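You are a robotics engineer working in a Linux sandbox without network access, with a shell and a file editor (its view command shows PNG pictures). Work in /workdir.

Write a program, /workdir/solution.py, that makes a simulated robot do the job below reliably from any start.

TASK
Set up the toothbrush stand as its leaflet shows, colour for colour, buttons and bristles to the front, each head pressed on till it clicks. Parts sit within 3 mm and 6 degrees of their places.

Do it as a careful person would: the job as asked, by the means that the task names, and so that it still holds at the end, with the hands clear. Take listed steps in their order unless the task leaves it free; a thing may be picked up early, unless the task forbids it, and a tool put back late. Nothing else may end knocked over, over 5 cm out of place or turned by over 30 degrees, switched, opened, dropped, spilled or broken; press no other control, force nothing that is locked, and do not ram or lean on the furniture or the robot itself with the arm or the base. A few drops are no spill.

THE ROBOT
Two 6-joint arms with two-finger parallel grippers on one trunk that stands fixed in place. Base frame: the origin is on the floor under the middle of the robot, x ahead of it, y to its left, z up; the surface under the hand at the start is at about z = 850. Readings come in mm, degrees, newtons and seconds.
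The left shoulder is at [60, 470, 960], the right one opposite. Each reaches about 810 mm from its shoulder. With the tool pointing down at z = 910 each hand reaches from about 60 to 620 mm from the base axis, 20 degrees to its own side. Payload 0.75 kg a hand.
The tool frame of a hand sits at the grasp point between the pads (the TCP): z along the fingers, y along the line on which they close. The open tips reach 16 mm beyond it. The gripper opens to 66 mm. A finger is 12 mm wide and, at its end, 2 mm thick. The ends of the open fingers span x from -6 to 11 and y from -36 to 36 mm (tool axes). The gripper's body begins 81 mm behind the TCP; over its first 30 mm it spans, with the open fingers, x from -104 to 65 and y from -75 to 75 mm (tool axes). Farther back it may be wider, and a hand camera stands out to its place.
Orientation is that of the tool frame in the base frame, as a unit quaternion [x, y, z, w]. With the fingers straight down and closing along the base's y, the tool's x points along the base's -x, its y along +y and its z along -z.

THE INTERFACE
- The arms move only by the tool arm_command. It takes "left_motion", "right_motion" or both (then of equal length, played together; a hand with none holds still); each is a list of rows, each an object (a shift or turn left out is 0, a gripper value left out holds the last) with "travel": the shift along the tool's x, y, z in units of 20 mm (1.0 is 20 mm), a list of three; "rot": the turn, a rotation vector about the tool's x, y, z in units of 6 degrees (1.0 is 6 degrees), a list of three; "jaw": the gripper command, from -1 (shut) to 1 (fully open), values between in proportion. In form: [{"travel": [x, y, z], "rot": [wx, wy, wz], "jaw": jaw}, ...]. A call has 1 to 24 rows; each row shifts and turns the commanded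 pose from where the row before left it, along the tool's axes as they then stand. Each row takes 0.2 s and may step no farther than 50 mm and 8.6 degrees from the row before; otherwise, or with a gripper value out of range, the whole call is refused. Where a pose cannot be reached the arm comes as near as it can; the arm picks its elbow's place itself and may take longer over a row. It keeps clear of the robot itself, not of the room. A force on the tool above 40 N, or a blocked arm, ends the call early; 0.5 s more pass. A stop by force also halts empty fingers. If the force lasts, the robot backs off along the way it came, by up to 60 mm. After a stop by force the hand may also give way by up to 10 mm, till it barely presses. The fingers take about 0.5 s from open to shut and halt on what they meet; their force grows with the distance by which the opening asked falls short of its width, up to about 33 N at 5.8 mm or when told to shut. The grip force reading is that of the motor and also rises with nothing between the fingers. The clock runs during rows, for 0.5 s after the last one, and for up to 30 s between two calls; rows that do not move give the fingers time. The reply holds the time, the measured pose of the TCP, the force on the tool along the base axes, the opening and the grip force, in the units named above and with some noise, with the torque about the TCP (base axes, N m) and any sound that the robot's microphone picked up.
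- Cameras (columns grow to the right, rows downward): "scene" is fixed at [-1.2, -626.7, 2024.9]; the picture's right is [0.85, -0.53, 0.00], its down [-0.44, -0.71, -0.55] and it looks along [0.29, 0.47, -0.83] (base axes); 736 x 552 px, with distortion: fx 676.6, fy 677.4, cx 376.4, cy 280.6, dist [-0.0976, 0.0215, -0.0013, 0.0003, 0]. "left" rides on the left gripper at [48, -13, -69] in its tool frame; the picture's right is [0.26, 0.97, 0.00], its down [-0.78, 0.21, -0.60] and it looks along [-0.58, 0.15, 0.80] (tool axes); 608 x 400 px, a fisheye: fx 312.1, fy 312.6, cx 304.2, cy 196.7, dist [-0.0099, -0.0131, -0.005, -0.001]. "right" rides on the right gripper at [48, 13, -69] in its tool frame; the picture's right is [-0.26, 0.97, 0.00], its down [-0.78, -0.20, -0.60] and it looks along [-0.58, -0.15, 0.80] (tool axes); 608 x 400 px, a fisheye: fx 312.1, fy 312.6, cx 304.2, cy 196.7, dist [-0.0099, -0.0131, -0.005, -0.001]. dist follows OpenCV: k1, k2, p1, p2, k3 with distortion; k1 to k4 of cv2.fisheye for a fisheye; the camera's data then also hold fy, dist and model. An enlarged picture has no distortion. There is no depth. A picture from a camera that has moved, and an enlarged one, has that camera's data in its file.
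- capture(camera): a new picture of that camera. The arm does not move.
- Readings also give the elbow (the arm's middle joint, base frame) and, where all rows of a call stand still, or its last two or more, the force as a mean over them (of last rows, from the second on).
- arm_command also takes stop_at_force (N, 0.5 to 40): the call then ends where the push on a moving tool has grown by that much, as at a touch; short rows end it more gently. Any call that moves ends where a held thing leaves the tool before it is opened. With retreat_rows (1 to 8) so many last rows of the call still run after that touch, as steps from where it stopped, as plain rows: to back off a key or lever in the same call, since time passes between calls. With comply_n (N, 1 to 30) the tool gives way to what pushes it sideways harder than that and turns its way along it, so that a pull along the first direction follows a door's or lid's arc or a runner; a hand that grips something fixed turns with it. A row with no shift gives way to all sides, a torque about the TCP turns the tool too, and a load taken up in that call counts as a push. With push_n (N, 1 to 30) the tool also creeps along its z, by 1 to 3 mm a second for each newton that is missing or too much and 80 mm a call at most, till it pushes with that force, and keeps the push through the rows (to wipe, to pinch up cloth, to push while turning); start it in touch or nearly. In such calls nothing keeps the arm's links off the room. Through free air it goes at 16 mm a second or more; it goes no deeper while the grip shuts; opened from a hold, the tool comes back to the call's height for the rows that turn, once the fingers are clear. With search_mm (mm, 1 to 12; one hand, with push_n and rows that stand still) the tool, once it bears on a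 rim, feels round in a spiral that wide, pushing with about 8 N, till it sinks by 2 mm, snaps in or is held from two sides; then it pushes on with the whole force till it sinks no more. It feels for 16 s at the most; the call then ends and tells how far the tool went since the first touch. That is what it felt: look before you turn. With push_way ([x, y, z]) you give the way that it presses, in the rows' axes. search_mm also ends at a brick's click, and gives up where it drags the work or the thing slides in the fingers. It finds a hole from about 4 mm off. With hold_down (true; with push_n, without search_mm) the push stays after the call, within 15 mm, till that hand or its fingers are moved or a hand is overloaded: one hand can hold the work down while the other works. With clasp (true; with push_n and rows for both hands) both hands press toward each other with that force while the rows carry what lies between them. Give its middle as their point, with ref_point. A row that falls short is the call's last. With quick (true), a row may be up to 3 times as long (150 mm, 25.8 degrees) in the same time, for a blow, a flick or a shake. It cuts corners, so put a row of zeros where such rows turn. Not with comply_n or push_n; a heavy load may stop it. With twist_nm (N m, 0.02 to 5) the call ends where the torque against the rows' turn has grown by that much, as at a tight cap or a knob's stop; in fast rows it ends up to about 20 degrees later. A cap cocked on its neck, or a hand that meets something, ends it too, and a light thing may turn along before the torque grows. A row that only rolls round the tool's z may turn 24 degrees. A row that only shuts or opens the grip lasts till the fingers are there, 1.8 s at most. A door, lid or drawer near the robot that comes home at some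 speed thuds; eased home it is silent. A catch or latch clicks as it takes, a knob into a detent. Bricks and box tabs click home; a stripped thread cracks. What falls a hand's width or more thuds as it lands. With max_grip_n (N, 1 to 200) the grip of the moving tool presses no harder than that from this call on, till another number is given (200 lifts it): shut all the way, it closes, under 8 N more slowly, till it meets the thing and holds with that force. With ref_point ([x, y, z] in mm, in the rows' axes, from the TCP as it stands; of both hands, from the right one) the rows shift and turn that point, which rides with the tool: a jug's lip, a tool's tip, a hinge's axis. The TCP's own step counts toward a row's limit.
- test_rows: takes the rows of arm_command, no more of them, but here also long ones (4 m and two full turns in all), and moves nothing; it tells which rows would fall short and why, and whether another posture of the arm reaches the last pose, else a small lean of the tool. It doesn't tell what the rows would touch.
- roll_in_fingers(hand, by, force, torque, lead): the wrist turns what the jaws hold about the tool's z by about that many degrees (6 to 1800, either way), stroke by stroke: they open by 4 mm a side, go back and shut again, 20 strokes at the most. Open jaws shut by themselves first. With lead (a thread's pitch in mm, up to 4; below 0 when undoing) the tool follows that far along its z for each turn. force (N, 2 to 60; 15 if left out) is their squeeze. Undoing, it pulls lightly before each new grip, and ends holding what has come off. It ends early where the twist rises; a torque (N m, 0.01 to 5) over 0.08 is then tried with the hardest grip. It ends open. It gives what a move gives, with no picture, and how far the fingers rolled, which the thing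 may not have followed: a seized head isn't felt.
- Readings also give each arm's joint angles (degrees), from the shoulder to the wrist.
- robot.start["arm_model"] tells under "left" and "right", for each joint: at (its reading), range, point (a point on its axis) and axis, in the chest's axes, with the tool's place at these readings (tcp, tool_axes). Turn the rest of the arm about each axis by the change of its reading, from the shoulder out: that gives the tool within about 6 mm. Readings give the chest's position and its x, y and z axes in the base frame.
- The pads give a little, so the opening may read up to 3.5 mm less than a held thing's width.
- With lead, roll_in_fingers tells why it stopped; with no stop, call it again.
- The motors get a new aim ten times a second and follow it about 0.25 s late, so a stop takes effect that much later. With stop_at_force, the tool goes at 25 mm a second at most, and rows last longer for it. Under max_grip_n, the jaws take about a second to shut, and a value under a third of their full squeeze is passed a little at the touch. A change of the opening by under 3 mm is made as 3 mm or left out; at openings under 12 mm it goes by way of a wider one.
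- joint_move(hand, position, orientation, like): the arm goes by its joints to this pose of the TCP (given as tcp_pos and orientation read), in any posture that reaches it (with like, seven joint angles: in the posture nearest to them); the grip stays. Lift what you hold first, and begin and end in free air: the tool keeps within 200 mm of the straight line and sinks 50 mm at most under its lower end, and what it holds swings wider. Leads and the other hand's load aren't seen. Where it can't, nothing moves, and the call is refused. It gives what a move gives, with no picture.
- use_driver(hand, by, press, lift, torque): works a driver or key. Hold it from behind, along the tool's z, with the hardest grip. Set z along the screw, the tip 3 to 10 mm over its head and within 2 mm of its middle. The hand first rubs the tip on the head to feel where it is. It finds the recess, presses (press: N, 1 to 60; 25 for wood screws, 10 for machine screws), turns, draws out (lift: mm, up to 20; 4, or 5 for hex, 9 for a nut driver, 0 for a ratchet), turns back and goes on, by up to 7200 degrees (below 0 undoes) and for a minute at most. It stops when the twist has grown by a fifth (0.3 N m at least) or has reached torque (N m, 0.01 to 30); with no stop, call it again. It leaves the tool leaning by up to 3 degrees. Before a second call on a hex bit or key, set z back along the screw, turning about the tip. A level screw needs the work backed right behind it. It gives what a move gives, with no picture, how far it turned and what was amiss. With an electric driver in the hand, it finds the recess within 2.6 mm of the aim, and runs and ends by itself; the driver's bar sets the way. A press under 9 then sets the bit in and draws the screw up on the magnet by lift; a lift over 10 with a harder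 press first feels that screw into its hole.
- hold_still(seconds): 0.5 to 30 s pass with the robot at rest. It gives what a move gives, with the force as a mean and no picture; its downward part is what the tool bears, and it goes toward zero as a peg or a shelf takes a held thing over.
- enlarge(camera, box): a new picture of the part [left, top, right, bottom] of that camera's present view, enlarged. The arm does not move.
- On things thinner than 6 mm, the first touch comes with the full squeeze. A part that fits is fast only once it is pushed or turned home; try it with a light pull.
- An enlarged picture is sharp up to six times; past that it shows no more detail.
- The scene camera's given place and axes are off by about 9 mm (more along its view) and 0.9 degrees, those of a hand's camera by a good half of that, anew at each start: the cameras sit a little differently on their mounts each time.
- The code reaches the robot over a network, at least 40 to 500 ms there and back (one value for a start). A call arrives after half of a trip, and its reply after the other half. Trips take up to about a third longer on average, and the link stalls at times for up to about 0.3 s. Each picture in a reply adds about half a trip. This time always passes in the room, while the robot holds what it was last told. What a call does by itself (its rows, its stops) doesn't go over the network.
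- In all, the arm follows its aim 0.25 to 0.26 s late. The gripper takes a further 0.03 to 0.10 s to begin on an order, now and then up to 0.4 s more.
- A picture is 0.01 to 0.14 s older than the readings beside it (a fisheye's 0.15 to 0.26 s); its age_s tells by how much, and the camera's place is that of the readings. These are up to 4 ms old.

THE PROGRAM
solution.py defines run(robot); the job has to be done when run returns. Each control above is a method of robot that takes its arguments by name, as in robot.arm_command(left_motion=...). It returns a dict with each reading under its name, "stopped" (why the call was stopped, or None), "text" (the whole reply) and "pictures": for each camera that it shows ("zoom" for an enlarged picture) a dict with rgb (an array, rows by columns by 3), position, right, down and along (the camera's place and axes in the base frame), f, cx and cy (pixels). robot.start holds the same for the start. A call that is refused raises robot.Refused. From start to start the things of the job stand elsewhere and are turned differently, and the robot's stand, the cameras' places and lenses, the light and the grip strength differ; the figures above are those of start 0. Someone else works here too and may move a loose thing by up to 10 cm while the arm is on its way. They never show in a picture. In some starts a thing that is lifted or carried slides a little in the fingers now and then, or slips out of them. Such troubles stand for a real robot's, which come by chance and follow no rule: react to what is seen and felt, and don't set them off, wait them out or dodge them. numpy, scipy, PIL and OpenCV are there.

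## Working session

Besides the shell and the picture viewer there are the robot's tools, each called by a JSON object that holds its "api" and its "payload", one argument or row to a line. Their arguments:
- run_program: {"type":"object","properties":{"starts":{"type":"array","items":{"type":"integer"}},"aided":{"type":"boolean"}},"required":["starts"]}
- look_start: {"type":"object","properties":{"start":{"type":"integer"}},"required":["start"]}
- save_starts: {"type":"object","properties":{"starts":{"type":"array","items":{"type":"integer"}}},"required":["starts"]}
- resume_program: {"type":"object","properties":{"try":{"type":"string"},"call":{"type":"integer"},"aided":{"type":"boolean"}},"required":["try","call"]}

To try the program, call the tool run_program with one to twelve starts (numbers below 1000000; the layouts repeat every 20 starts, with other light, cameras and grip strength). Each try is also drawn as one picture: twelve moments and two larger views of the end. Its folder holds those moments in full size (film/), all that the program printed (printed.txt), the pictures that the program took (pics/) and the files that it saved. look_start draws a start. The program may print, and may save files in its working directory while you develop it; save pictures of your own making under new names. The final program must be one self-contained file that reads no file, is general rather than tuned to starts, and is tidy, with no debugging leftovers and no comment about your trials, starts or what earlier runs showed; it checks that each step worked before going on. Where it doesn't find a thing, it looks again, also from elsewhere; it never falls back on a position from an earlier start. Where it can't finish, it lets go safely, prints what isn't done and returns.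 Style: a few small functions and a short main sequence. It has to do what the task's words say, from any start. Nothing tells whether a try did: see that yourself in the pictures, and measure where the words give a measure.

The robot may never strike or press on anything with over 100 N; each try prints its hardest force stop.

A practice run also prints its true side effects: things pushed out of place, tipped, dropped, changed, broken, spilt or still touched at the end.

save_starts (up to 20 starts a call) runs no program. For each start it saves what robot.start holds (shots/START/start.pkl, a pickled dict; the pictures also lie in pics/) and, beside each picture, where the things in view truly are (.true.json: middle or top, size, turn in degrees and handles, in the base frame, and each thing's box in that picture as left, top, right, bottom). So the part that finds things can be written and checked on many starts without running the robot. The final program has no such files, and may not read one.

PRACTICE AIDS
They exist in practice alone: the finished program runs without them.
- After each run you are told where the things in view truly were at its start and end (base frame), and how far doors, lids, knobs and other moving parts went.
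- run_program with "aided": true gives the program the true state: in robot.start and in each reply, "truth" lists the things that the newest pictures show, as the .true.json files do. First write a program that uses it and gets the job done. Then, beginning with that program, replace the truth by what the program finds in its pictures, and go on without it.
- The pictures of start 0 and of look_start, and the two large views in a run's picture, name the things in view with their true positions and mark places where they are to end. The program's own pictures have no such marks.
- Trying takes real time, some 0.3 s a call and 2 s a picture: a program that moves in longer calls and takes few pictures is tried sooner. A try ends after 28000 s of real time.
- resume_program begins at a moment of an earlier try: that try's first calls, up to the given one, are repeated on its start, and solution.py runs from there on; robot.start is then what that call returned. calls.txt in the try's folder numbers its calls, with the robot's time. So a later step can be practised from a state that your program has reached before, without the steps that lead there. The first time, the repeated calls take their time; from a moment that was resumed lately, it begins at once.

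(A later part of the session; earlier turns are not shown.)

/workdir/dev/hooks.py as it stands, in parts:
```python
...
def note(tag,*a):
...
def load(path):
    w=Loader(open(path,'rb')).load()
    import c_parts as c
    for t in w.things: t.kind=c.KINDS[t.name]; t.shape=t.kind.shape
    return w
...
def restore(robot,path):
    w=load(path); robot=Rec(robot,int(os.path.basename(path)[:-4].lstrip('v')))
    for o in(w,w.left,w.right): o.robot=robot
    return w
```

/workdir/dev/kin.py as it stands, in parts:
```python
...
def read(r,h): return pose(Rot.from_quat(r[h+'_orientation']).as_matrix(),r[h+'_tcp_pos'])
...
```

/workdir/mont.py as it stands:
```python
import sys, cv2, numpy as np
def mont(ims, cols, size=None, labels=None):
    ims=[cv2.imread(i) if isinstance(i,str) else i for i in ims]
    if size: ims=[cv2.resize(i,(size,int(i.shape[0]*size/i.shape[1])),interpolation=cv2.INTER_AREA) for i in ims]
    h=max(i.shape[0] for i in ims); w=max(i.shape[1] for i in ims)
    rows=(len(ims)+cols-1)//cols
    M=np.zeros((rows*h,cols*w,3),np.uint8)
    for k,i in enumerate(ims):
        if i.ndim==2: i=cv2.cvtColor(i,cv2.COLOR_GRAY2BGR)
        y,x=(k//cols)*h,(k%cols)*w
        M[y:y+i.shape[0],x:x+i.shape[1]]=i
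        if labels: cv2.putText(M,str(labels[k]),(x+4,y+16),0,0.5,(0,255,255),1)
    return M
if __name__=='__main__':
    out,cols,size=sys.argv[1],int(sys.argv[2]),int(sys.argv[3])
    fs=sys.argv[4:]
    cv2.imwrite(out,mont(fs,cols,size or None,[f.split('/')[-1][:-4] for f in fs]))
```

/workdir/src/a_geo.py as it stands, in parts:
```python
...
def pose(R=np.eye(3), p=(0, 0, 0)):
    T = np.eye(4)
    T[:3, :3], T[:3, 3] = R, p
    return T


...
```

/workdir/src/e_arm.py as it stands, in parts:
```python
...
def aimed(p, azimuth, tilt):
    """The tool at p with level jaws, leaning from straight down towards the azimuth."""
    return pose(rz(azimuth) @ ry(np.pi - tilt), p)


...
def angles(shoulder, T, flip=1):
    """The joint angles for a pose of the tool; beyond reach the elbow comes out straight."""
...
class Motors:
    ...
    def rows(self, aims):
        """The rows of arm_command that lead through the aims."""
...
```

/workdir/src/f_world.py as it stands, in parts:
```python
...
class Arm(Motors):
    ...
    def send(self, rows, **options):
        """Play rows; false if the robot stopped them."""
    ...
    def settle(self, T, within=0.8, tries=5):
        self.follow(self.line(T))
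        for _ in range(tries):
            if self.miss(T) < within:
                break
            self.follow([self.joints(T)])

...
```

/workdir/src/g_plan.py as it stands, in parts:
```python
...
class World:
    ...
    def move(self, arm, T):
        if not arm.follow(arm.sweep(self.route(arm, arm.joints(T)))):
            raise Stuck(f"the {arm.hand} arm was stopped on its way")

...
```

View /workdir/start0/pics/000_scene.png

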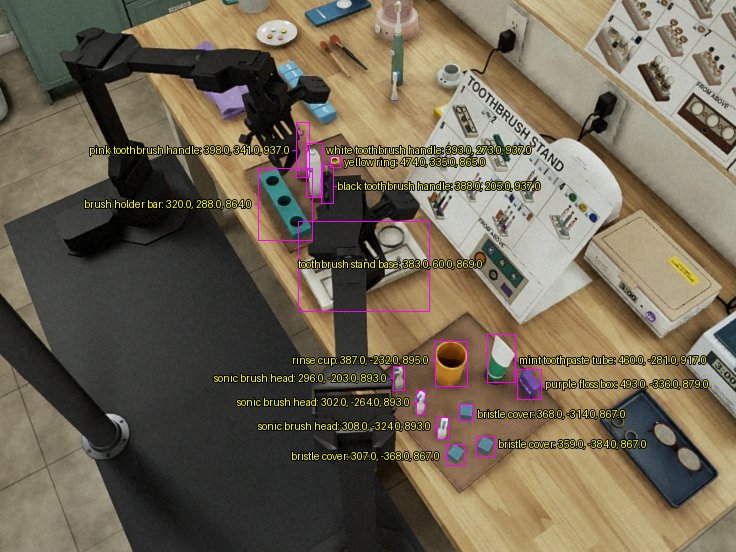

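```bash
cd /workdir; ls runs/023_start4 runs/023_start4/st runs/023_start4/ov runs/023_start4/film; cat runs/023_start4/printed.txt | head -40; python - <<'E'
import json
d=json.load(open('shots/4/pics/000_scene.true.json'))
for t in d['things']: print(t)
E
```

```text
runs/023_start4:
calls.txt
film
film.png
log.pkl
log.txt
ov
pics
printed.txt
solution.py
st

runs/023_start4/film:
00_0s.png
01_20s.png
02_31s.png
03_55s.png
04_75s.png
05_93s.png
06_106s.png
07_129s.png
08_154s.png
09_187s.png
10_213s.png
11_244s.png

runs/023_start4/ov:
001.jpg
002.jpg
003.jpg
004.jpg
005.jpg
006.jpg
007.jpg
008.jpg
009.jpg

runs/023_start4/st:
91.pkl
p35.pkl
p39.pkl
p50.pkl
p55.pkl
p60.pkl
p71.pkl
p76.pkl
p81.pkl
p90.pkl
v35.pkl
v39.pkl
v50.pkl
v55.pkl
v60.pkl
v71.pkl
v76.pkl
v81.pkl
v90.pkl
{'name': 'toothbrush stand base', 'centre': [444.0, -1.0, 869.0], 'size': [240.0, 120.0, 38.0], 'yaw': 111.0, 'tilt': 0, 'foot_top_z': [850.0, 888.0], 'box': [293, 250, 429, 348]}
{'name': 'brush holder bar', 'centre': [360.0, 281.0, 864.0], 'size': [190.0, 44.0, 18.0], 'yaw': -89.0, 'tilt': 0, 'foot_top_z': [855.0, 873.0]}
{'name': 'white toothbrush handle', 'centre': [434.0, 273.0, 937.0], 'size': [28.0, 28.0, 165.0], 'yaw': -64.0, 'tilt': 0, 'foot_top_z': [855.0, 1020.0], 'box': [287, 156, 304, 221]}
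{'name': 'blue ring', 'centre': [512.0, 206.0, 865.0], 'size': [22.0, 21.0, 9.0], 'yaw': -89.0, 'tilt': 0, 'foot_top_z': [861.0, 870.0], 'box': [339, 220, 350, 229]}
{'name': 'bristle cover', 'centre': [397.0, -409.0, 867.0], 'size': [21.0, 21.0, 24.0], 'yaw': -27.0, 'tilt': 0, 'foot_top_z': [855.0, 879.0], 'box': [452, 476, 471, 498]}
{'name': 'black toothbrush handle', 'centre': [436.0, 205.0, 937.0], 'size': [28.0, 28.0, 165.0], 'yaw': -119.0, 'tilt': 0, 'foot_top_z': [855.0, 1020.0], 'box': [300, 187, 319, 238]}
{'name': 'yellow ring', 'centre': [509.0, 342.0, 865.0], 'size': [22.0, 21.0, 9.0], 'yaw': -89.0, 'tilt': 0, 'foot_top_z': [861.0, 870.0], 'box': [315, 191, 323, 198]}
{'name': 'bristle cover', 'centre': [545.0, -213.0, 867.0], 'size': [21.0, 21.0, 24.0], 'yaw': -149.0, 'tilt': 0, 'foot_top_z': [855.0, 879.0], 'box': [461, 340, 479, 362]}
{'name': 'pink toothbrush handle', 'centre': [433.0, 341.0, 937.0], 'size': [28.0, 28.0, 165.0], 'yaw': -79.0, 'tilt': 0, 'foot_top_z': [855.0, 1020.0], 'box': [276, 142, 292, 205]}
{'name': 'green ring', 'centre': [510.0, 274.0, 865.0], 'size': [22.0, 21.0, 9.0], 'yaw': -89.0, 'tilt': 0, 'foot_top_z': [861.0, 870.0], 'box': [326, 205, 336, 213]}
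{'name': 'bristle cover', 'centre': [457.0, -405.0, 867.0], 'size': [21.0, 21.0, 24.0], 'yaw': -172.0, 'tilt': 0, 'foot_top_z': [855.0, 879.0], 'box': [483, 452, 506, 479]}
{'name': 'rinse cup', 'centre': [453.0, -223.0, 895.0], 'size': [56.0, 56.0, 80.0], 'yaw': -54.0, 'tilt': 0, 'foot_top_z': [855.0, 935.0], 'box': [409, 334, 446, 392]}
{'name': 'mint toothpaste tube', 'centre': [568.0, -333.0, 917.0], 'size': [47.0, 32.0, 124.0], 'yaw': -144.0, 'tilt': 0, 'foot_top_z': [855.0, 979.0], 'box': [513, 341, 543, 410]}
{'name': 'purple floss box', 'centre': [496.0, -360.0, 879.0], 'size': [42.0, 18.0, 48.0], 'yaw': 26.0, 'tilt': 0, 'foot_top_z': [855.0, 903.0], 'box': [486, 406, 513, 445]}
{'name': 'sonic brush head', 'centre': [373.0, -231.0, 893.0], 'size': [15.0, 19.0, 76.0], 'yaw': -107.0, 'tilt': 0, 'foot_top_z': [855.0, 931.0], 'box': [377, 371, 390, 407]}
{'name': 'sonic brush head', 'centre': [376.0, -292.0, 893.0], 'size': [15.0, 19.0, 76.0], 'yaw': -72.0, 'tilt': 0, 'foot_top_z': [855.0, 931.0], 'box': [399, 400, 412, 436]}
```

```bash
cd /workdir; ls runs/006_start15/pics | head -50; python mont.py tmp/m.png 3 600 runs/023_start4/film/11_244s.png runs/021_start4/ov/00[1-9].jpg runs/021_start4/ov/01[01].jpg
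```

```text
000_left.json
000_left.png
000_right.json
000_right.png
000_scene.json
000_scene.png
001_zoom.json
001_zoom.png
002_zoom.json
002_zoom.png
003_zoom.json
003_zoom.png
004_zoom.json
004_zoom.png
005_zoom.json
005_zoom.png
006_zoom.json
006_zoom.png
007_zoom.json
007_zoom.png
008_zoom.json
008_zoom.png
009_zoom.json
009_zoom.png
011_zoom.json
011_zoom.png
012_zoom.json
012_zoom.png
013_zoom.json
013_zoom.png
014_zoom.json
014_zoom.png
015_zoom.json
015_zoom.png
016_zoom.json
016_zoom.png
017_zoom.json
017_zoom.png
```

View /workdir/tmp/m.png

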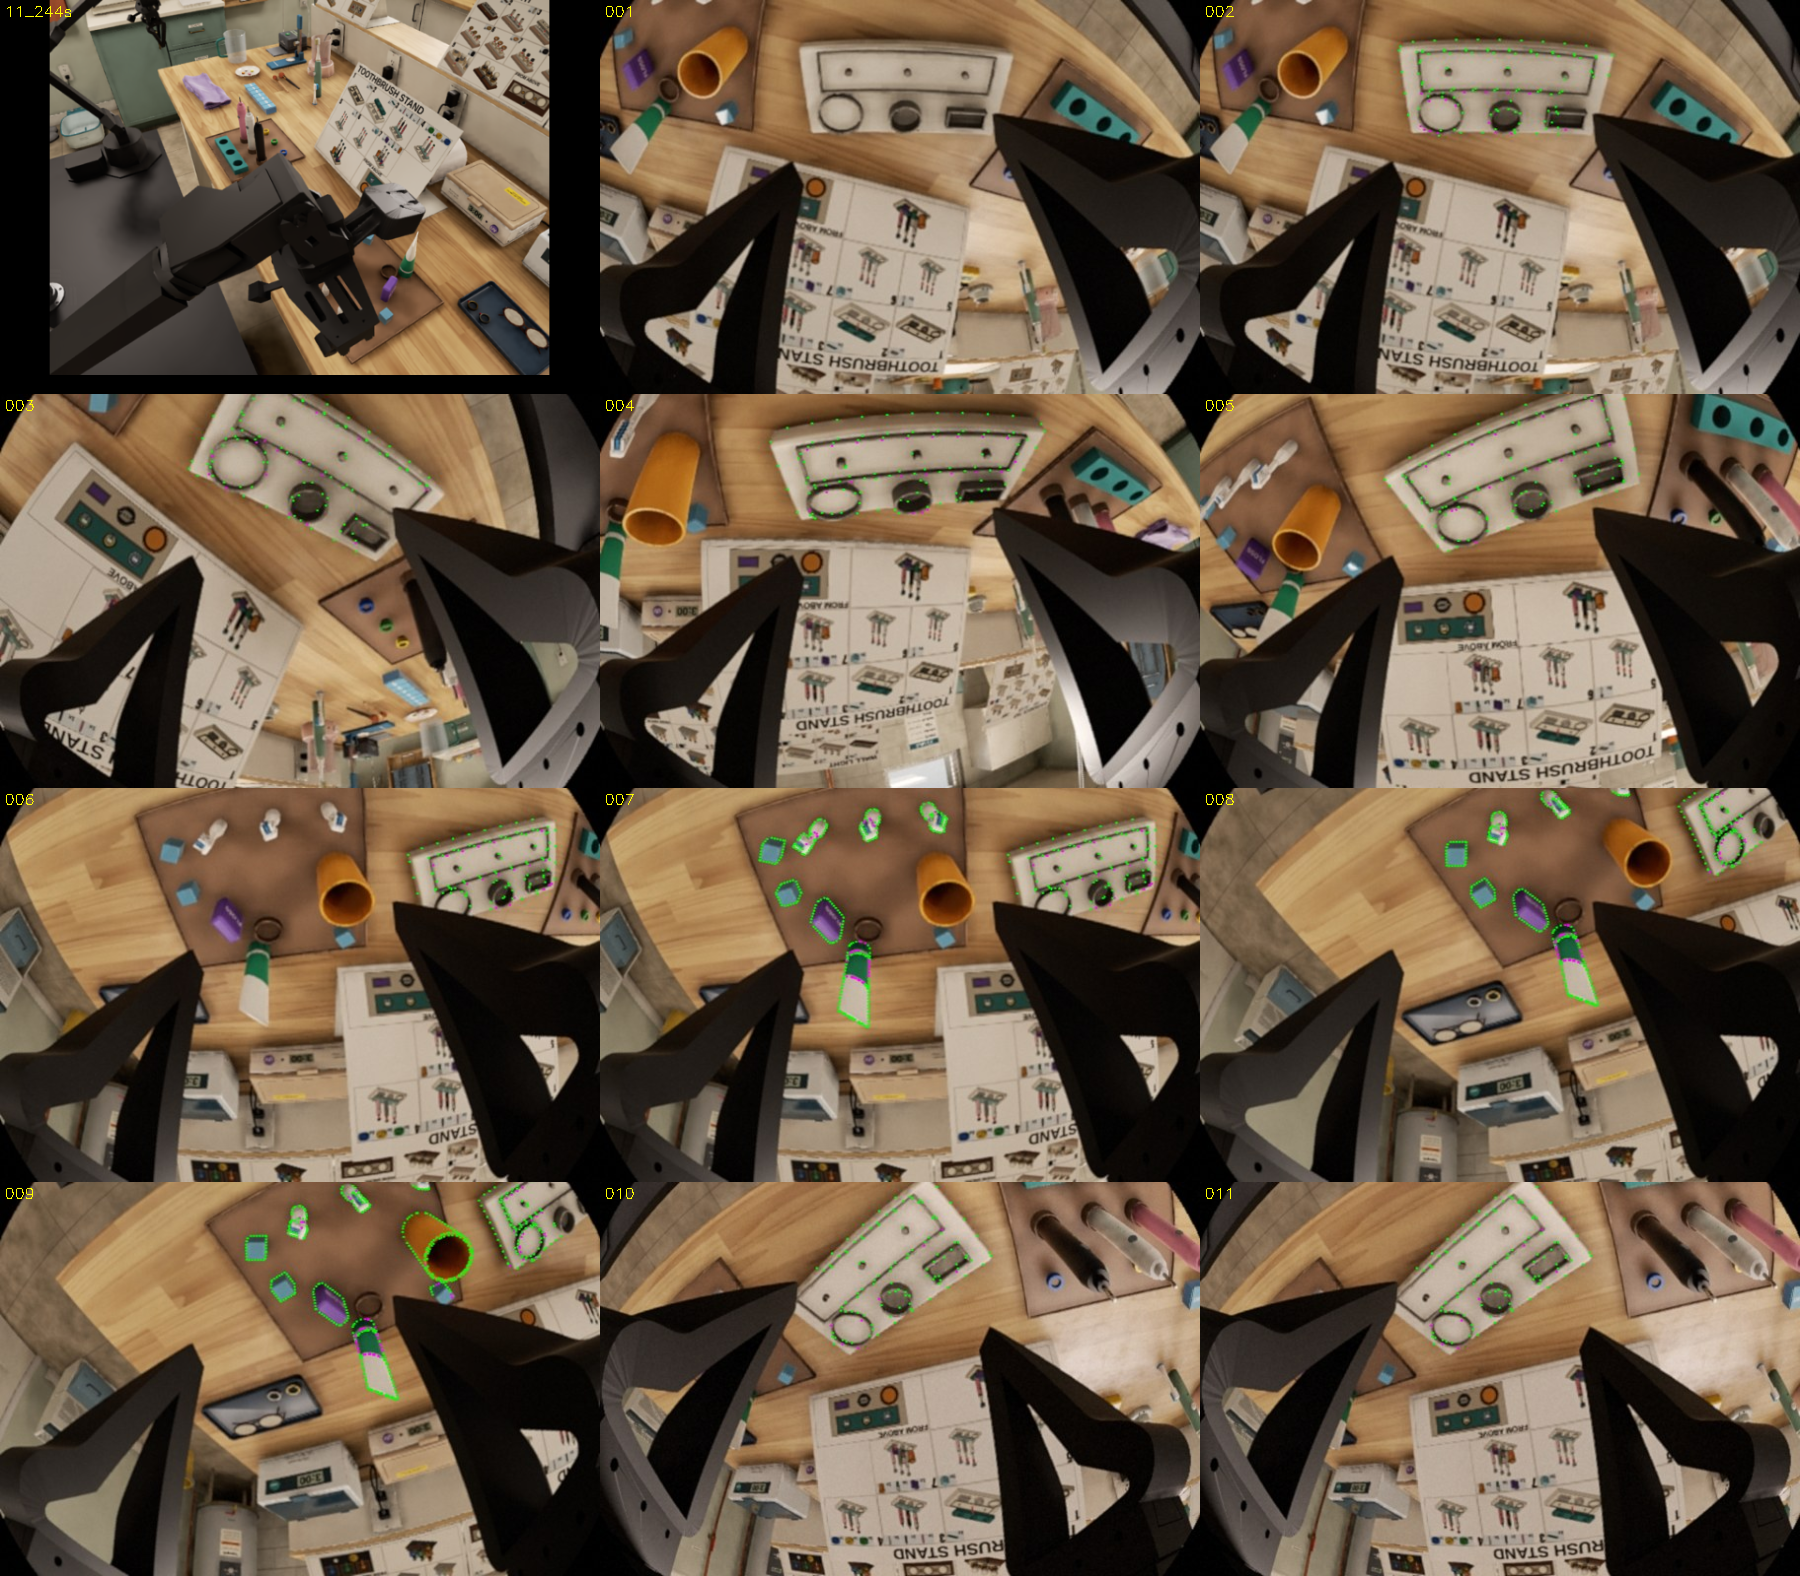

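```bash
cd /workdir; python mont.py tmp/m.png 5 380 runs/006_start15/pics/0*_zoom.png; grep -E "go " runs/026_start4/log.txt | head -20 | cut -c1-170
```

```text
[51]   go [ 344.  -96. 1101.] miss [ 1.6 -1.  -3.3] dq [-0.31  0.51 -0.21  0.19  0.45 -0.01] F [1. 1. 0.] w 66.1 
[53]   go [ 255. -487. 1190.] miss [-1.3  1.   2.3] dq [ 0.69 -0.21 -0.36 -0.47  0.26  0.32] F [-0. -1.  0.] w 66.1 
[55]   go [365.  45. 936.] miss [ 1.   1.  -1.4] dq [ 0.15  0.14  0.02 -0.03  0.03  0.09] F [ 1. -1.  3.] w 66.1 
[58]   go [366.  47. 907.] miss [-0.3 -0.2 -0.8] dq [-0.09  0.16 -0.14  0.15  0.21 -0.56] F [ 1. -0.  2.] w 39.9 
[60]   go [366.  47. 891.] miss [-1.3  0.4 -0.4] dq [-0.04 -0.22  0.51 -0.14 -0.48  0.03] F [ 1. -0.  2.] w 39.9 
[61]   go [366.  47. 891.] miss [-0.8  0.3 -1.1] dq [ 0.02  0.07  0.03 -0.34  0.12  0.35] F [-3.  4.  1.] w 39.9 
[62]   go [366.  47. 891.] miss [-0.   0.3 -0.3] dq [-0.02 -0.01  0.08  0.17 -0.05  0.01] F [ 1.  0. -1.] w 39.9 
[64]   go [366.  47. 891.] miss [-3.6 -2.1 -0.4] dq [-0.44 -0.09  0.26  0.03 -0.29  1.53] F [-3.  6.  1.] w 28.7 contact
[66]   go [355.  41. 891.] miss [-2.4 -0.8 -0.6] dq [-0.35 -0.19  0.55  0.45 -0.51  0.92] F [-1.  4.  0.] w 33.9 contact
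[68]   go [342.  30. 891.] miss [-1.4 -0.3  0.1] dq [-0.19 -0.27  0.5   0.23 -0.45  1.58] F [-2.  6.  0.] w 38.5 contact
[70]   go [332.  16. 891.] miss [-1.6 -0.7  1. ] dq [-0.2  -0.25  0.26  0.04 -0.19  1.55] F [-2.  5. -0.] w 39.9 contact
[72]   go [324.   0. 891.] miss [-1.6 -0.8  2.1] dq [-0.27 -0.17 -0.02  0.23  0.16  1.6 ] F [-3.  8.  2.] w 40.6 contact
[74]   go [320. -16. 891.] miss [-0.8  1.3  4.2] dq [-0.03 -1.53  2.08 -0.09 -1.03  1.17] F [-3. 10.  3.] w 40.9 contact
[77]   go [319. -22. 892.] miss [-1.3  1.6  3.1] dq [-0.17 -1.31  2.08  0.23 -0.59 -0.07] F [-0. -3.  0.] w 0.0 contact
```

View /workdir/tmp/m.png

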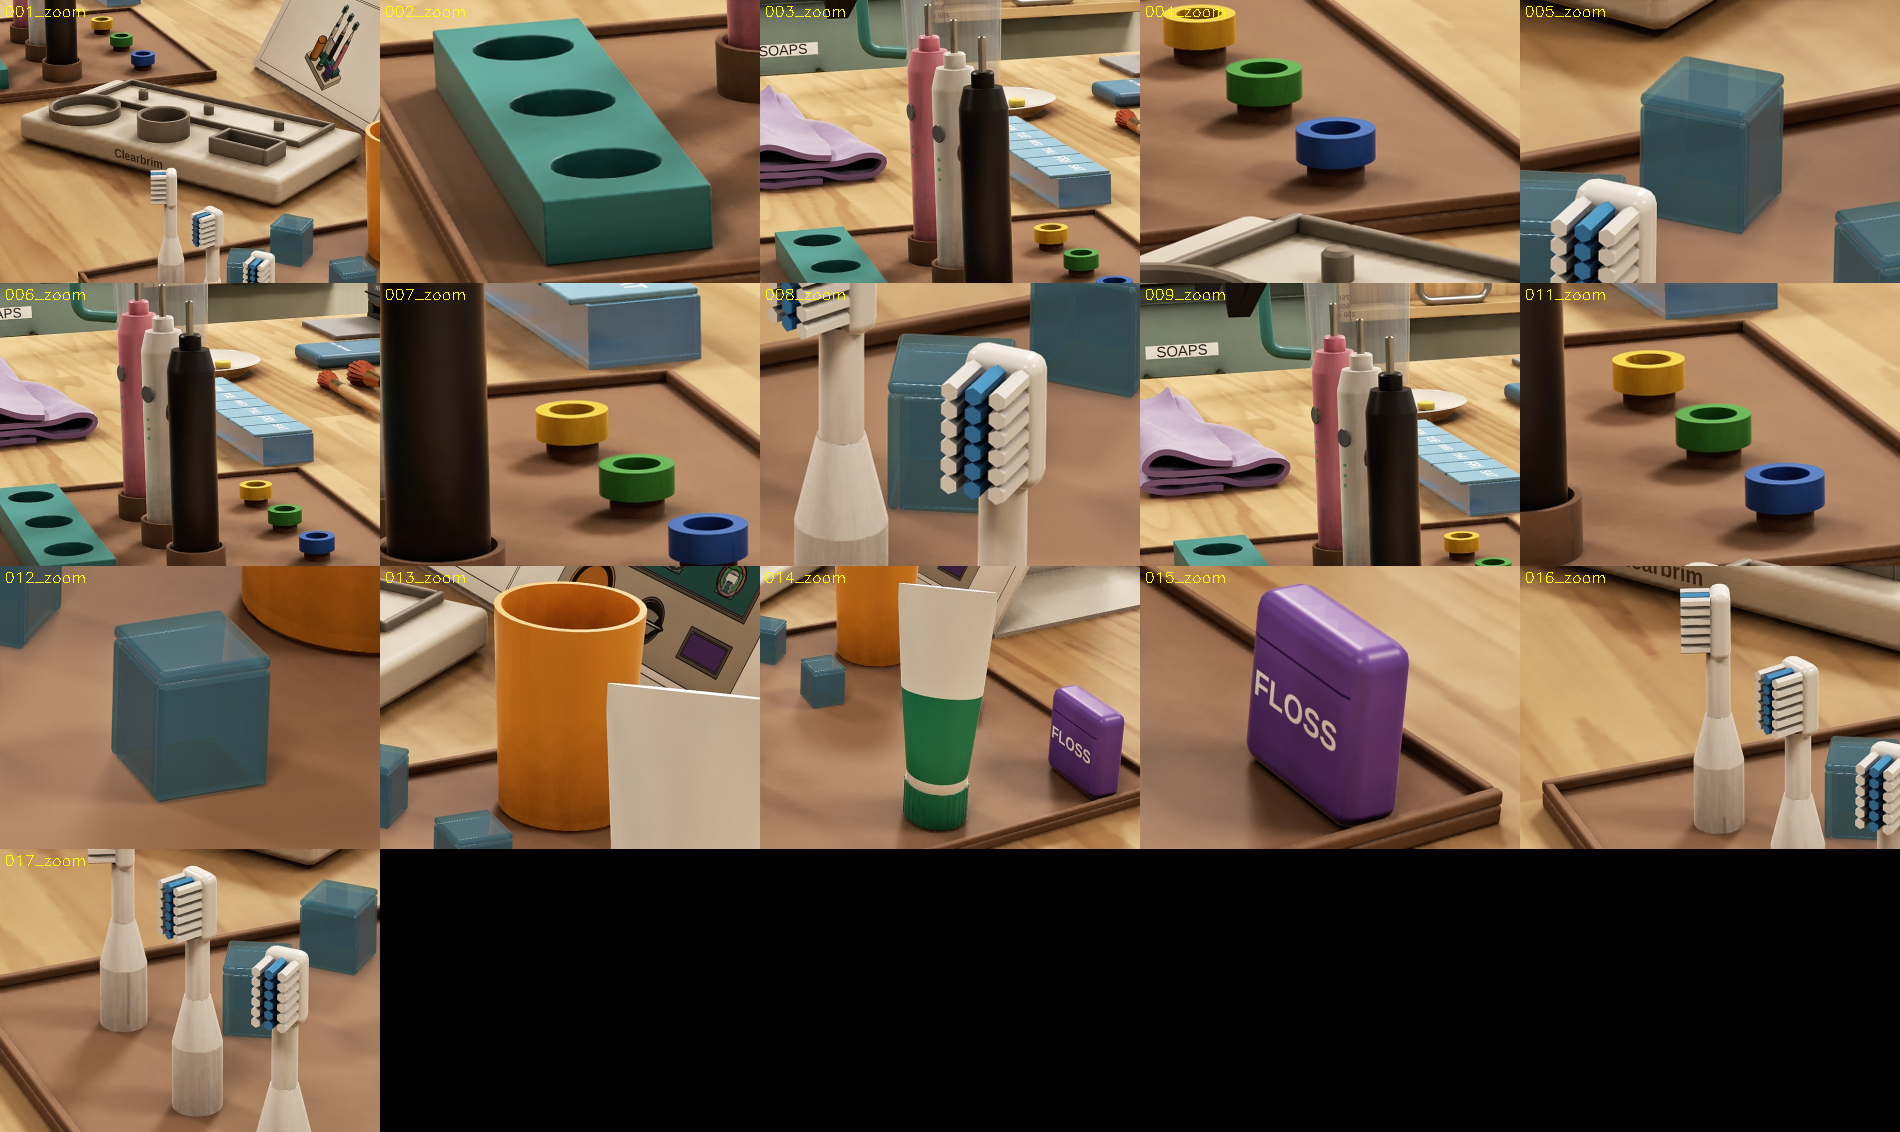

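```bash
cd /workdir; cat > solution.py <<'E'
import os; os.environ['OMP_NUM_THREADS']=os.environ['OPENBLAS_NUM_THREADS']='1'
import sys; sys.path[:0]=['/workdir/dev','/workdir/src']
import hooks,pickle
from i_base import *
def run(robot):
    w=hooks.restore(robot,'/workdir/runs/023_start4/st/91.pkl'); arm=w.left
    T=aimed((430,0,1010),-45*DEG,50*DEG); w.move(arm,T); arm.settle(T)
    a0=arm.aim.copy(); D=[]
    def go(a,still=1):
        arm.send(arm.rows([a])+[{}]*still); D.append((a-a0,arm.q-a0-arm.sag(arm.q),arm.read.copy()))
    for k in range(4): go(a0)
    for s in list(np.arange(1,13))+list(np.arange(11,-13,-1))+list(np.arange(-11,1)): go(a0+s*0.1*DEG*np.array([.7,1,.7,1,1,1]))
    pickle.dump(D,open('D.pkl','wb'))
E
```

```text
(no output)
```

{"api": "resume_program", "payload": {
  "try": "023_start4",
  "call": 91
}}

```text
start 4: the program ran to its end; ended at 322 s after 56 calls; force stops 0; side effects: none; picture: runs/027_start4/film.png
truly, at the start (base frame, mm): toothbrush stand base middle [444.0, -1.0, 869.0], turned 111.0 degrees; brush holder bar middle [360.0, 281.0, 864.0], turned -89.0 degrees; white toothbrush handle middle [434.0, 273.0, 937.0], turned -64.0 degrees; blue ring middle [512.0, 206.0, 865.0], turned -89.0 degrees; bristle cover middle [397.0, -409.0, 867.0], turned -27.0 degrees; black toothbrush handle middle [436.0, 205.0, 937.0], turned -119.0 degrees; yellow ring middle [509.0, 342.0, 865.0], turned -89.0 degrees; bristle cover middle [545.0, -213.0, 867.0], turned -149.0 degrees; pink toothbrush handle middle [433.0, 341.0, 937.0], turned -79.0 degrees; green ring middle [510.0, 274.0, 865.0], turned -89.0 degrees; bristle cover middle [457.0, -405.0, 867.0], turned -172.0 degrees; rinse cup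 middle [453.0, -223.0, 895.0], turned -54.0 degrees; mint toothpaste tube middle [568.0, -333.0, 917.0], turned -144.0 degrees; purple floss box middle [496.0, -360.0, 879.0], turned 26.0 degrees; sonic brush head middle [373.0, -231.0, 893.0], turned -107.0 degrees; sonic brush head middle [376.0, -292.0, 893.0], turned -72.0 degrees
truly, at the end (base frame, mm): toothbrush stand base middle [406.0, -13.0, 869.0], turned -86.0 degrees; brush holder bar middle [360.0, 281.0, 864.0], turned -89.0 degrees; white toothbrush handle middle [434.0, 273.0, 937.0], turned -64.0 degrees; blue ring middle [512.0, 206.0, 865.0], turned -89.0 degrees; bristle cover middle [397.0, -409.0, 867.0], turned -27.0 degrees; black toothbrush handle middle [436.0, 205.0, 937.0], turned -119.0 degrees; bristle cover middle [545.0, -213.0, 867.0], turned -149.0 degrees; pink toothbrush handle middle [433.0, 341.0, 937.0], turned -79.0 degrees; bristle cover middle [457.0, -405.0, 867.0], turned -172.0 degrees; rinse cup middle [453.0, -223.0, 895.0], turned -54.0 degrees; mint toothpaste tube middle [568.0, -333.0, 917.0], turned -144.0 degrees; purple floss box middle [496.0, -360.0, 879.0], turned 26.0 degrees; sonic brush head middle [373.0, -231.0, 893.0], turned -107.0 degrees; sonic brush head middle [376.0, -292.0, 893.0], turned -72.0 degrees; sonic brush head middle [380.0, -352.0, 893.0], turned -47.0 degrees; toothbrush stand leaflet middle [715.0, -10.0, 983.0], turned -90.0 degrees
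```

```bash
cd /workdir; cat dev/plot.py; cat > tmp/q1.py <<'E'
import pickle,sys,numpy as np; sys.path[:0]=['/workdir/dev','/workdir/src']
np.set_printoptions(precision=2,suppress=True,linewidth=200)
D=pickle.load(open('/workdir/runs/027_start4/D.pkl','rb')); DEG=np.pi/180
for a,q,T in D: print('%.1f'%(a[1]/DEG),q/DEG,T[:3,3].round(1))
E
python tmp/q1.py
```

```text
import numpy as np, cv2
COL=[(200,0,0),(0,150,0),(0,0,220),(180,0,180),(0,160,200),(150,150,0),(90,90,90),(0,90,255)]
def plot(series,title='',w=480,h=300,line=True,xl=None,yl=None):
    im=np.full((h,w,3),255,np.uint8)
    X=np.concatenate([np.asarray(s[0],float) for s in series]); Y=np.concatenate([np.asarray(s[1],float) for s in series])
    x0,x1=xl or (X.min(),X.max()+1e-9); y0,y1=yl or (Y.min(),Y.max()+1e-9)
    f=lambda x,y:(int(45+(x-x0)/(x1-x0)*(w-55)),int(h-20-(y-y0)/(y1-y0)*(h-40)))
    for t in np.linspace(0,1,5):
        x=x0+t*(x1-x0); y=y0+t*(y1-y0)
        cv2.line(im,f(x,y0),f(x,y1),(225,225,225)); cv2.line(im,f(x0,y),f(x1,y),(225,225,225))
        cv2.putText(im,'%.3g'%x,(f(x,y0)[0]-15,h-5),0,.35,(0,0,0)); cv2.putText(im,'%.3g'%y,(2,f(x0,y)[1]+3),0,.35,(0,0,0))
    for k,s in enumerate(series):
        P=[f(x,y) for x,y in zip(s[0],s[1])]
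        for i,p in enumerate(P):
            cv2.circle(im,p,2,COL[k%8],-1)
            if line and i: cv2.line(im,P[i-1],p,COL[k%8],1)
    cv2.putText(im,title,(50,13),0,.45,(0,0,0)); return im
0.0 [ 0.13 -0.52  0.6   0.57  0.07 -0.43] [ 426.3   -2.5 1009.3]
0.0 [ 0.2  -0.51  0.53  0.07  0.06  0.04] [ 426.4   -2.7 1009.5]
0.0 [ 0.14 -0.52  0.59  0.37 -0.04 -0.25] [ 426.2   -2.9 1009.6]
0.0 [ 0.12 -0.49  0.49  0.37  0.02 -0.26] [ 426.2   -3.2 1009.8]
0.1 [ 0.1  -0.44  0.48  0.43 -0.21 -0.31] [ 426.3   -3.9 1009.9]
0.2 [ 0.05 -0.39  0.52 -0.37 -0.12  0.45] [ 424.8   -4.5 1008.6]
0.3 [ 0.07 -0.23  0.45  0.6  -0.13  0.29] [ 426.4   -4.  1007.8]
0.4 [ 0.05 -0.16  0.44  1.32  0.11 -0.39] [ 427.    -3.2 1007. ]
0.5 [ 0.08 -0.12  0.41  0.87  0.15 -0.14] [ 426.8   -3.3 1006.4]
0.6 [ 0.13 -0.02  0.48  0.84  0.05  0.13] [ 427.1   -3.1 1005.1]
0.7 [0.21 0.14 0.51 0.27 0.59 0.8 ] [ 426.8   -1.7 1001.7]
0.8 [0.24 0.18 0.42 0.26 0.85 0.99] [ 427.1   -1.2 1001.3]
0.9 [0.34 0.21 0.5  0.52 0.71 0.87] [ 428.1   -0.5 1000.8]
1.0 [0.42 0.51 0.6  0.52 1.22 1.26] [428.4   1.4 995.7]
1.1 [0.53 0.5  0.71 1.02 0.97 0.89] [429.8   2.2 995.8]
1.2 [0.51 0.66 0.66 1.36 1.02 0.74] [430.2   2.2 994.6]
1.1 [0.53 0.7  0.56 0.79 1.19 1.16] [429.8   2.  994.2]
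1.0 [0.51 0.7  0.63 1.26 1.   0.93] [430.2   2.  994.3]
0.9 [0.53 0.68 0.65 0.81 0.93 1.14] [429.8   1.7 994.4]
0.8 [0.51 0.72 0.53 0.45 1.11 0.97] [429.3   1.3 994.3]
0.7 [0.49 0.7  0.63 1.02 0.77 0.53] [429.9   1.1 994.8]
0.6 [0.55 0.72 0.56 0.48 0.53 0.88] [430.    0.3 995.5]
0.5 [0.5  0.7  0.59 0.69 0.58 0.51] [429.7   0.3 995.4]
0.4 [0.49 0.69 0.55 0.54 0.68 0.35] [429.5   0.3 995.5]
0.3 [0.49 0.7  0.46 0.   0.46 0.48] [429.2  -0.9 996.4]
0.2 [ 0.46  0.7   0.43 -0.09  0.2   0.24] [429.   -1.9 997.2]
0.1 [ 0.52  0.67  0.18 -0.82  0.46  1.  ] [429.   -2.2 998.5]
0.0 [ 0.31  0.64  0.21 -0.11 -0.35  0.46] [ 428.6   -4.8 1000.8]
-0.1 [ 0.1   0.61  0.2   0.22 -0.25  0.03] [ 427.2   -5.7 1001.1]
-0.2 [-0.05  0.58  0.15  0.37 -0.21 -0.34] [ 426.2   -6.6 1001.7]
-0.3 [-0.05  0.54  0.16  0.   -0.28 -0.48] [ 425.7   -7.  1002.1]
-0.4 [-0.16  0.55 -0.01  0.08 -0.1  -0.59] [ 425.2   -7.7 1002.9]
-0.5 [-0.13  0.35 -0.02 -0.83 -0.5  -0.32] [ 424.5   -9.  1005.7]
-0.6 [-0.19  0.36 -0.16 -0.82 -0.56 -0.33] [ 424.4   -9.9 1006.8]
-0.7 [-0.42  0.19 -0.08  0.31 -0.63 -1.62] [ 423.6  -10.4 1008.6]
-0.8 [-0.43  0.21 -0.36 -1.2  -0.62 -0.75] [ 422.3  -12.3 1009.8]
-0.9 [-0.38 -0.   -0.34 -1.95 -0.65 -0.15] [ 421.7  -12.4 1011.8]
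-1.0 [-0.46 -0.06 -0.46 -1.49 -0.74 -0.75] [ 421.8  -13.1 1013.7]
-1.1 [-0.52 -0.02 -0.64 -1.39 -0.61 -1.14] [ 421.7  -13.7 1014.4]
-1.2 [-0.63 -0.31 -0.6  -0.84 -1.24 -1.15] [ 421.5  -15.1 1019. ]
-1.1 [-0.66 -0.41 -0.47 -0.65 -1.62 -1.44] [ 421.4  -15.5 1020. ]
-1.0 [-0.65 -0.38 -0.59 -0.54 -1.11 -1.47] [ 421.6  -14.6 1019.4]
-0.9 [-0.71 -0.42 -0.58  0.1  -0.95 -2.02] [ 421.7  -14.1 1019.5]
-0.8 [-0.64 -0.45 -0.55 -1.01 -1.15 -0.9 ] [ 421.   -14.8 1019.8]
-0.7 [-0.69 -0.44 -0.59 -0.69 -0.62 -1.01] [ 420.8  -13.8 1018.7]
-0.6 [-0.67 -0.47 -0.51 -0.7  -0.88 -0.99] [ 420.9  -14.  1019. ]
-0.5 [-0.62 -0.44 -0.62 -0.31 -0.24 -0.8 ] [ 421.7  -12.3 1018.1]
-0.4 [-0.57 -0.45 -0.59 -0.57 -0.34 -0.58] [ 421.8  -12.3 1018.2]
-0.3 [-0.52 -0.48 -0.44 -0.28 -0.11 -0.48] [ 422.1  -10.8 1016.8]
-0.2 [-0.33 -0.48 -0.32 -0.56 -0.61 -0.13] [ 423.4  -10.6 1017.1]
-0.1 [-0.27 -0.51 -0.23 -0.56 -0.47  0.07] [ 423.6   -9.6 1016.3]
0.0 [-0.31 -0.41 -0.31 -0.25 -0.32 -0.06] [ 423.8   -9.6 1015.7]
```

```bash
cd /workdir; cat > tmp/q2.py <<'E'
import pickle,sys,numpy as np; sys.path[:0]=['/workdir/dev','/workdir/src']
from e_arm import *
np.set_printoptions(precision=2,suppress=True,linewidth=200)
f=open('/workdir/runs/027_start4/log.pkl','rb'); L=[]
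try:
    while 1: L.append(pickle.load(f))
except EOFError: pass
for n,kw,d in L[3:32]:
    T=pose(Rotation.from_quat(d['left_orientation']).as_matrix(),d['left_tcp_pos'])
    print(d['left_joint angles'],angles(np.array([60,470,960.]),T)/DEG,d['left_orientation'],d['left_tcp_pos'])
print(L[5][2]['text'])
E
python tmp/q2.py
```

```text
[54.6, 19.9, 0.0, 86.5, -17.1, 24.9, 22.4] [-54.59  19.87  86.54  17.29  24.82 -22.69] [0.342, 0.839, -0.166, 0.39] [426.3, -2.2, 1009.1]
[54.6, 19.9, 0.0, 86.4, -17.1, 24.9, 22.4] [-54.59  19.91  86.43  17.14  24.89 -22.44] [0.343, 0.839, -0.166, 0.39] [426.3, -2.5, 1009.3]
[54.6, 19.9, 0.0, 86.4, -17.1, 24.9, 22.4] [-54.53  19.92  86.36  16.64  24.88 -21.97] [0.343, 0.838, -0.167, 0.389] [426.4, -2.7, 1009.5]
[54.6, 20.0, 0.0, 86.3, -17.1, 24.9, 22.4] [-54.58  19.91  86.42  16.94  24.78 -22.26] [0.343, 0.838, -0.167, 0.39] [426.2, -2.9, 1009.6]
[54.6, 20.0, 0.0, 86.3, -17.1, 24.9, 22.4] [-54.61  19.94  86.33  16.94  24.84 -22.27] [0.343, 0.838, -0.167, 0.39] [426.2, -3.2, 1009.8]
[54.6, 20.0, 0.0, 86.3, -17.1, 24.7, 22.4] [-54.62  20.    86.32  17.    24.61 -22.32] [0.343, 0.837, -0.168, 0.391] [426.3, -3.9, 1009.9]
[54.6, 20.1, 0.0, 86.2, -16.0, 24.8, 21.3] [-54.68  20.04  86.36  16.21  24.69 -21.56] [0.345, 0.837, -0.169, 0.388] [424.8, -4.5, 1008.6]
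[54.6, 20.2, 0.0, 86.2, -16.9, 24.8, 21.4] [-54.65  20.21  86.29  17.17  24.69 -21.72] [0.349, 0.836, -0.164, 0.391] [426.4, -4.0, 1007.8]
[54.6, 20.3, 0.0, 86.2, -17.5, 25.0, 22.0] [-54.68  20.27  86.27  17.88  24.92 -22.4 ] [0.348, 0.837, -0.161, 0.391] [427.0, -3.2, 1007.0]
[54.6, 20.3, 0.0, 86.2, -17.3, 25.0, 22.0] [-54.64  20.32  86.24  17.43  24.96 -22.14] [0.347, 0.837, -0.162, 0.389] [426.8, -3.3, 1006.4]
[54.6, 20.4, 0.0, 86.3, -17.5, 25.0, 22.0] [-54.6   20.41  86.31  17.41  24.86 -21.88] [0.349, 0.837, -0.161, 0.389] [427.1, -3.1, 1005.1]
[54.5, 20.6, 0.0, 86.3, -16.8, 25.5, 21.1] [-54.51  20.57  86.34  16.83  25.4  -21.21] [0.351, 0.84, -0.158, 0.384] [426.8, -1.7, 1001.7]
[54.5, 20.6, 0.0, 86.3, -16.8, 25.6, 20.9] [-54.48  20.62  86.25  16.83  25.66 -21.02] [0.352, 0.84, -0.156, 0.383] [427.1, -1.2, 1001.3]
[54.4, 20.7, 0.0, 86.3, -16.8, 25.6, 20.8] [-54.39  20.65  86.33  17.09  25.52 -21.14] [0.352, 0.84, -0.155, 0.384] [428.1, -0.5, 1000.8]
[54.2, 21.0, 0.0, 86.4, -16.8, 26.0, 20.3] [-54.3   20.95  86.43  17.08  26.02 -20.75] [0.355, 0.842, -0.149, 0.379] [428.4, 1.4, 995.7]
[54.2, 21.0, 0.0, 86.4, -17.7, 26.0, 21.2] [-54.2   20.94  86.54  17.59  25.77 -21.12] [0.354, 0.841, -0.148, 0.381] [429.8, 2.2, 995.8]
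[54.2, 21.1, 0.0, 86.4, -17.9, 26.0, 21.2] [-54.22  21.09  86.48  17.92  25.82 -21.27] [0.355, 0.841, -0.146, 0.381] [430.2, 2.2, 994.6]
[54.2, 21.1, 0.0, 86.4, -17.5, 26.0, 20.9] [-54.19  21.14  86.39  17.35  25.99 -20.85] [0.355, 0.842, -0.147, 0.379] [429.8, 2.0, 994.2]
[54.2, 21.2, 0.0, 86.4, -17.7, 25.9, 20.9] [-54.21  21.14  86.46  17.82  25.8  -21.08] [0.356, 0.841, -0.146, 0.381] [430.2, 2.0, 994.3]
[54.2, 21.2, 0.0, 86.4, -17.4, 25.9, 20.9] [-54.19  21.12  86.48  17.38  25.73 -20.87] [0.355, 0.841, -0.148, 0.38] [429.8, 1.7, 994.4]
[54.2, 21.2, 0.0, 86.4, -17.0, 25.9, 20.9] [-54.22  21.16  86.35  17.02  25.92 -21.04] [0.352, 0.843, -0.15, 0.378] [429.3, 1.3, 994.3]
[54.2, 21.2, 0.0, 86.4, -17.3, 25.7, 21.1] [-54.23  21.14  86.45  17.59  25.57 -21.48] [0.352, 0.842, -0.15, 0.381] [429.9, 1.1, 994.8]
[54.2, 21.2, 0.0, 86.4, -17.2, 25.4, 21.2] [-54.17  21.16  86.38  17.04  25.34 -21.13] [0.351, 0.841, -0.153, 0.381] [430.0, 0.3, 995.5]
[54.2, 21.2, 0.0, 86.3, -17.0, 25.5, 21.3] [-54.23  21.14  86.41  17.25  25.39 -21.5 ] [0.35, 0.842, -0.153, 0.381] [429.7, 0.3, 995.4]
[54.2, 21.2, 0.0, 86.3, -16.9, 25.6, 21.4] [-54.23  21.13  86.38  17.11  25.48 -21.66] [0.348, 0.843, -0.154, 0.38] [429.5, 0.3, 995.5]
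[54.2, 21.1, 0.0, 86.3, -16.6, 25.3, 21.4] [-54.23  21.14  86.28  16.57  25.27 -21.53] [0.346, 0.843, -0.158, 0.38] [429.2, -0.9, 996.4]
[54.2, 21.1, 0.0, 86.2, -16.2, 25.1, 21.4] [-54.27  21.14  86.26  16.48  25.01 -21.77] [0.344, 0.843, -0.161, 0.381] [429.0, -1.9, 997.2]
[54.3, 21.1, 0.0, 86.0, -16.0, 25.3, 21.2] [-54.21  21.11  86.01  15.75  25.27 -21.01] [0.345, 0.843, -0.162, 0.38] [429.0, -2.2, 998.5]
[54.4, 21.1, 0.0, 86.0, -16.3, 24.6, 21.4] [-54.41  21.08  86.04  16.46  24.46 -21.55] [0.346, 0.839, -0.165, 0.386] [428.6, -4.8, 1000.8]
clock: 256.4
left_tcp_pos: [426.4, -2.7, 1009.5]
left_orientation: [0.343, 0.838, -0.167, 0.389]
left_force: [-2.4, 4.0, 0.8]
left_mean force: [-2.27, 4.26, -0.16]
left_wrist_torque: [0.08, 0.02, 0.01]
left_gripper_width: 66.1
left_gripper_force: 0.2
left_joint angles: [54.6, 19.9, 0.0, 86.4, -17.1, 24.9, 22.4]
left_elbow: [152.0, 341.0, 1222.0]
right_tcp_pos: [252.9, -487.3, 1195.8]
right_orientation: [0.021, 0.996, 0.01, 0.081]
right_force: [1.1, -0.3, 1.2]
right_mean force: [0.23, -0.54, 0.8]
right_wrist_torque: [0.04, -0.01, 0.0]
right_gripper_width: 66.1
right_gripper_force: 0.0
right_joint angles: [-7.4, -30.5, 0.0, 91.8, 2.3, 109.6, -4.1]
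right_elbow: [-40.1, -457.0, 1248.9]
left joints allow a turn about the tool's z of: [200.0, -150.0]
chest position: [0.1, -0.1, 959.7]
chest axes: [[1.0, 0.0, 0.0], [0.0, 1.0, 0.0], [0.0, 0.0, 1.0]]
```

```bash
cd /workdir; cat > solution.py <<'E'
import os; os.environ['OMP_NUM_THREADS']=os.environ['OPENBLAS_NUM_THREADS']='1'
import sys; sys.path[:0]=['/workdir/dev','/workdir/src']
import hooks,pickle
from i_base import *
def run(robot):
    w=hooks.restore(robot,'/workdir/runs/023_start4/st/91.pkl'); arm=w.left
    T=aimed((430,0,1010),-45*DEG,40*DEG); w.move(arm,T); arm.settle(T)
    def go(tag,rows,**o):
        arm.send(rows,**o); note('X',tag,arm.posture,arm.read[:3,3])
    for k in range(8): go('tiny t',[{'travel':[1e-4,0,0]},{}])
    for k in range(8): go('tiny r',[{'rot':[1e-4,0,0]},{}])
    for k in range(8): go('t .2',[{'travel':[0,0.01*(-1)**k,0]},{}])
    for k in range(8): go('t 2 back',[{'travel':[0,0.1,0]},{'travel':[0,-0.1,0]},{}])
    for k in range(8): go('t .2 x8',[{'travel':[0,0.001*(-1)**k,0]}]*8+[{}])
    for k in range(8): go('t .2 stop',[{'travel':[0,0.01*(-1)**k,0]},{}],stop_at_force=30)
    for k in range(4): go('jaw',[{'jaw':0.5*(-1)**k},{}])
E
```

```text
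(no output)
```

{"api": "resume_program", "payload": {
  "try": "023_start4",
  "call": 91
}}

```text
start 4: the program ran to its end; ended at 335 s after 56 calls; force stops 0; side effects: none; picture: runs/028_start4/film.png
truly, at the start (base frame, mm): toothbrush stand base middle [444.0, -1.0, 869.0], turned 111.0 degrees; brush holder bar middle [360.0, 281.0, 864.0], turned -89.0 degrees; white toothbrush handle middle [434.0, 273.0, 937.0], turned -64.0 degrees; blue ring middle [512.0, 206.0, 865.0], turned -89.0 degrees; bristle cover middle [397.0, -409.0, 867.0], turned -27.0 degrees; black toothbrush handle middle [436.0, 205.0, 937.0], turned -119.0 degrees; yellow ring middle [509.0, 342.0, 865.0], turned -89.0 degrees; bristle cover middle [545.0, -213.0, 867.0], turned -149.0 degrees; pink toothbrush handle middle [433.0, 341.0, 937.0], turned -79.0 degrees; green ring middle [510.0, 274.0, 865.0], turned -89.0 degrees; bristle cover middle [457.0, -405.0, 867.0], turned -172.0 degrees; rinse cup middle [453.0, -223.0, 895.0], turned -54.0 degrees; mint toothpaste tube middle [568.0, -333.0, 917.0], turned -144.0 degrees; purple floss box middle [496.0, -360.0, 879.0], turned 26.0 degrees; sonic brush head middle [373.0, -231.0, 893.0], turned -107.0 degrees; sonic brush head middle [376.0, -292.0, 893.0], turned -72.0 degrees
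truly, at the end (base frame, mm): toothbrush stand base middle [406.0, -13.0, 869.0], turned -86.0 degrees; brush holder bar middle [360.0, 281.0, 864.0], turned -89.0 degrees; white toothbrush handle middle [434.0, 273.0, 937.0], turned -64.0 degrees; blue ring middle [512.0, 206.0, 865.0], turned -89.0 degrees; bristle cover middle [397.0, -409.0, 867.0], turned -27.0 degrees; black toothbrush handle middle [436.0, 205.0, 937.0], turned -119.0 degrees; bristle cover middle [545.0, -213.0, 867.0], turned -149.0 degrees; pink toothbrush handle middle [433.0, 341.0, 937.0], turned -79.0 degrees; green ring middle [510.0, 274.0, 865.0], turned -89.0 degrees; bristle cover middle [457.0, -405.0, 867.0], turned -172.0 degrees; rinse cup middle [453.0, -223.0, 895.0], turned -54.0 degrees; mint toothpaste tube middle [568.0, -333.0, 917.0], turned -144.0 degrees; purple floss box middle [496.0, -360.0, 879.0], turned 26.0 degrees; sonic brush head middle [373.0, -231.0, 893.0], turned -107.0 degrees; sonic brush head middle [376.0, -292.0, 893.0], turned -72.0 degrees; sonic brush head middle [380.0, -352.0, 893.0], turned -47.0 degrees
```

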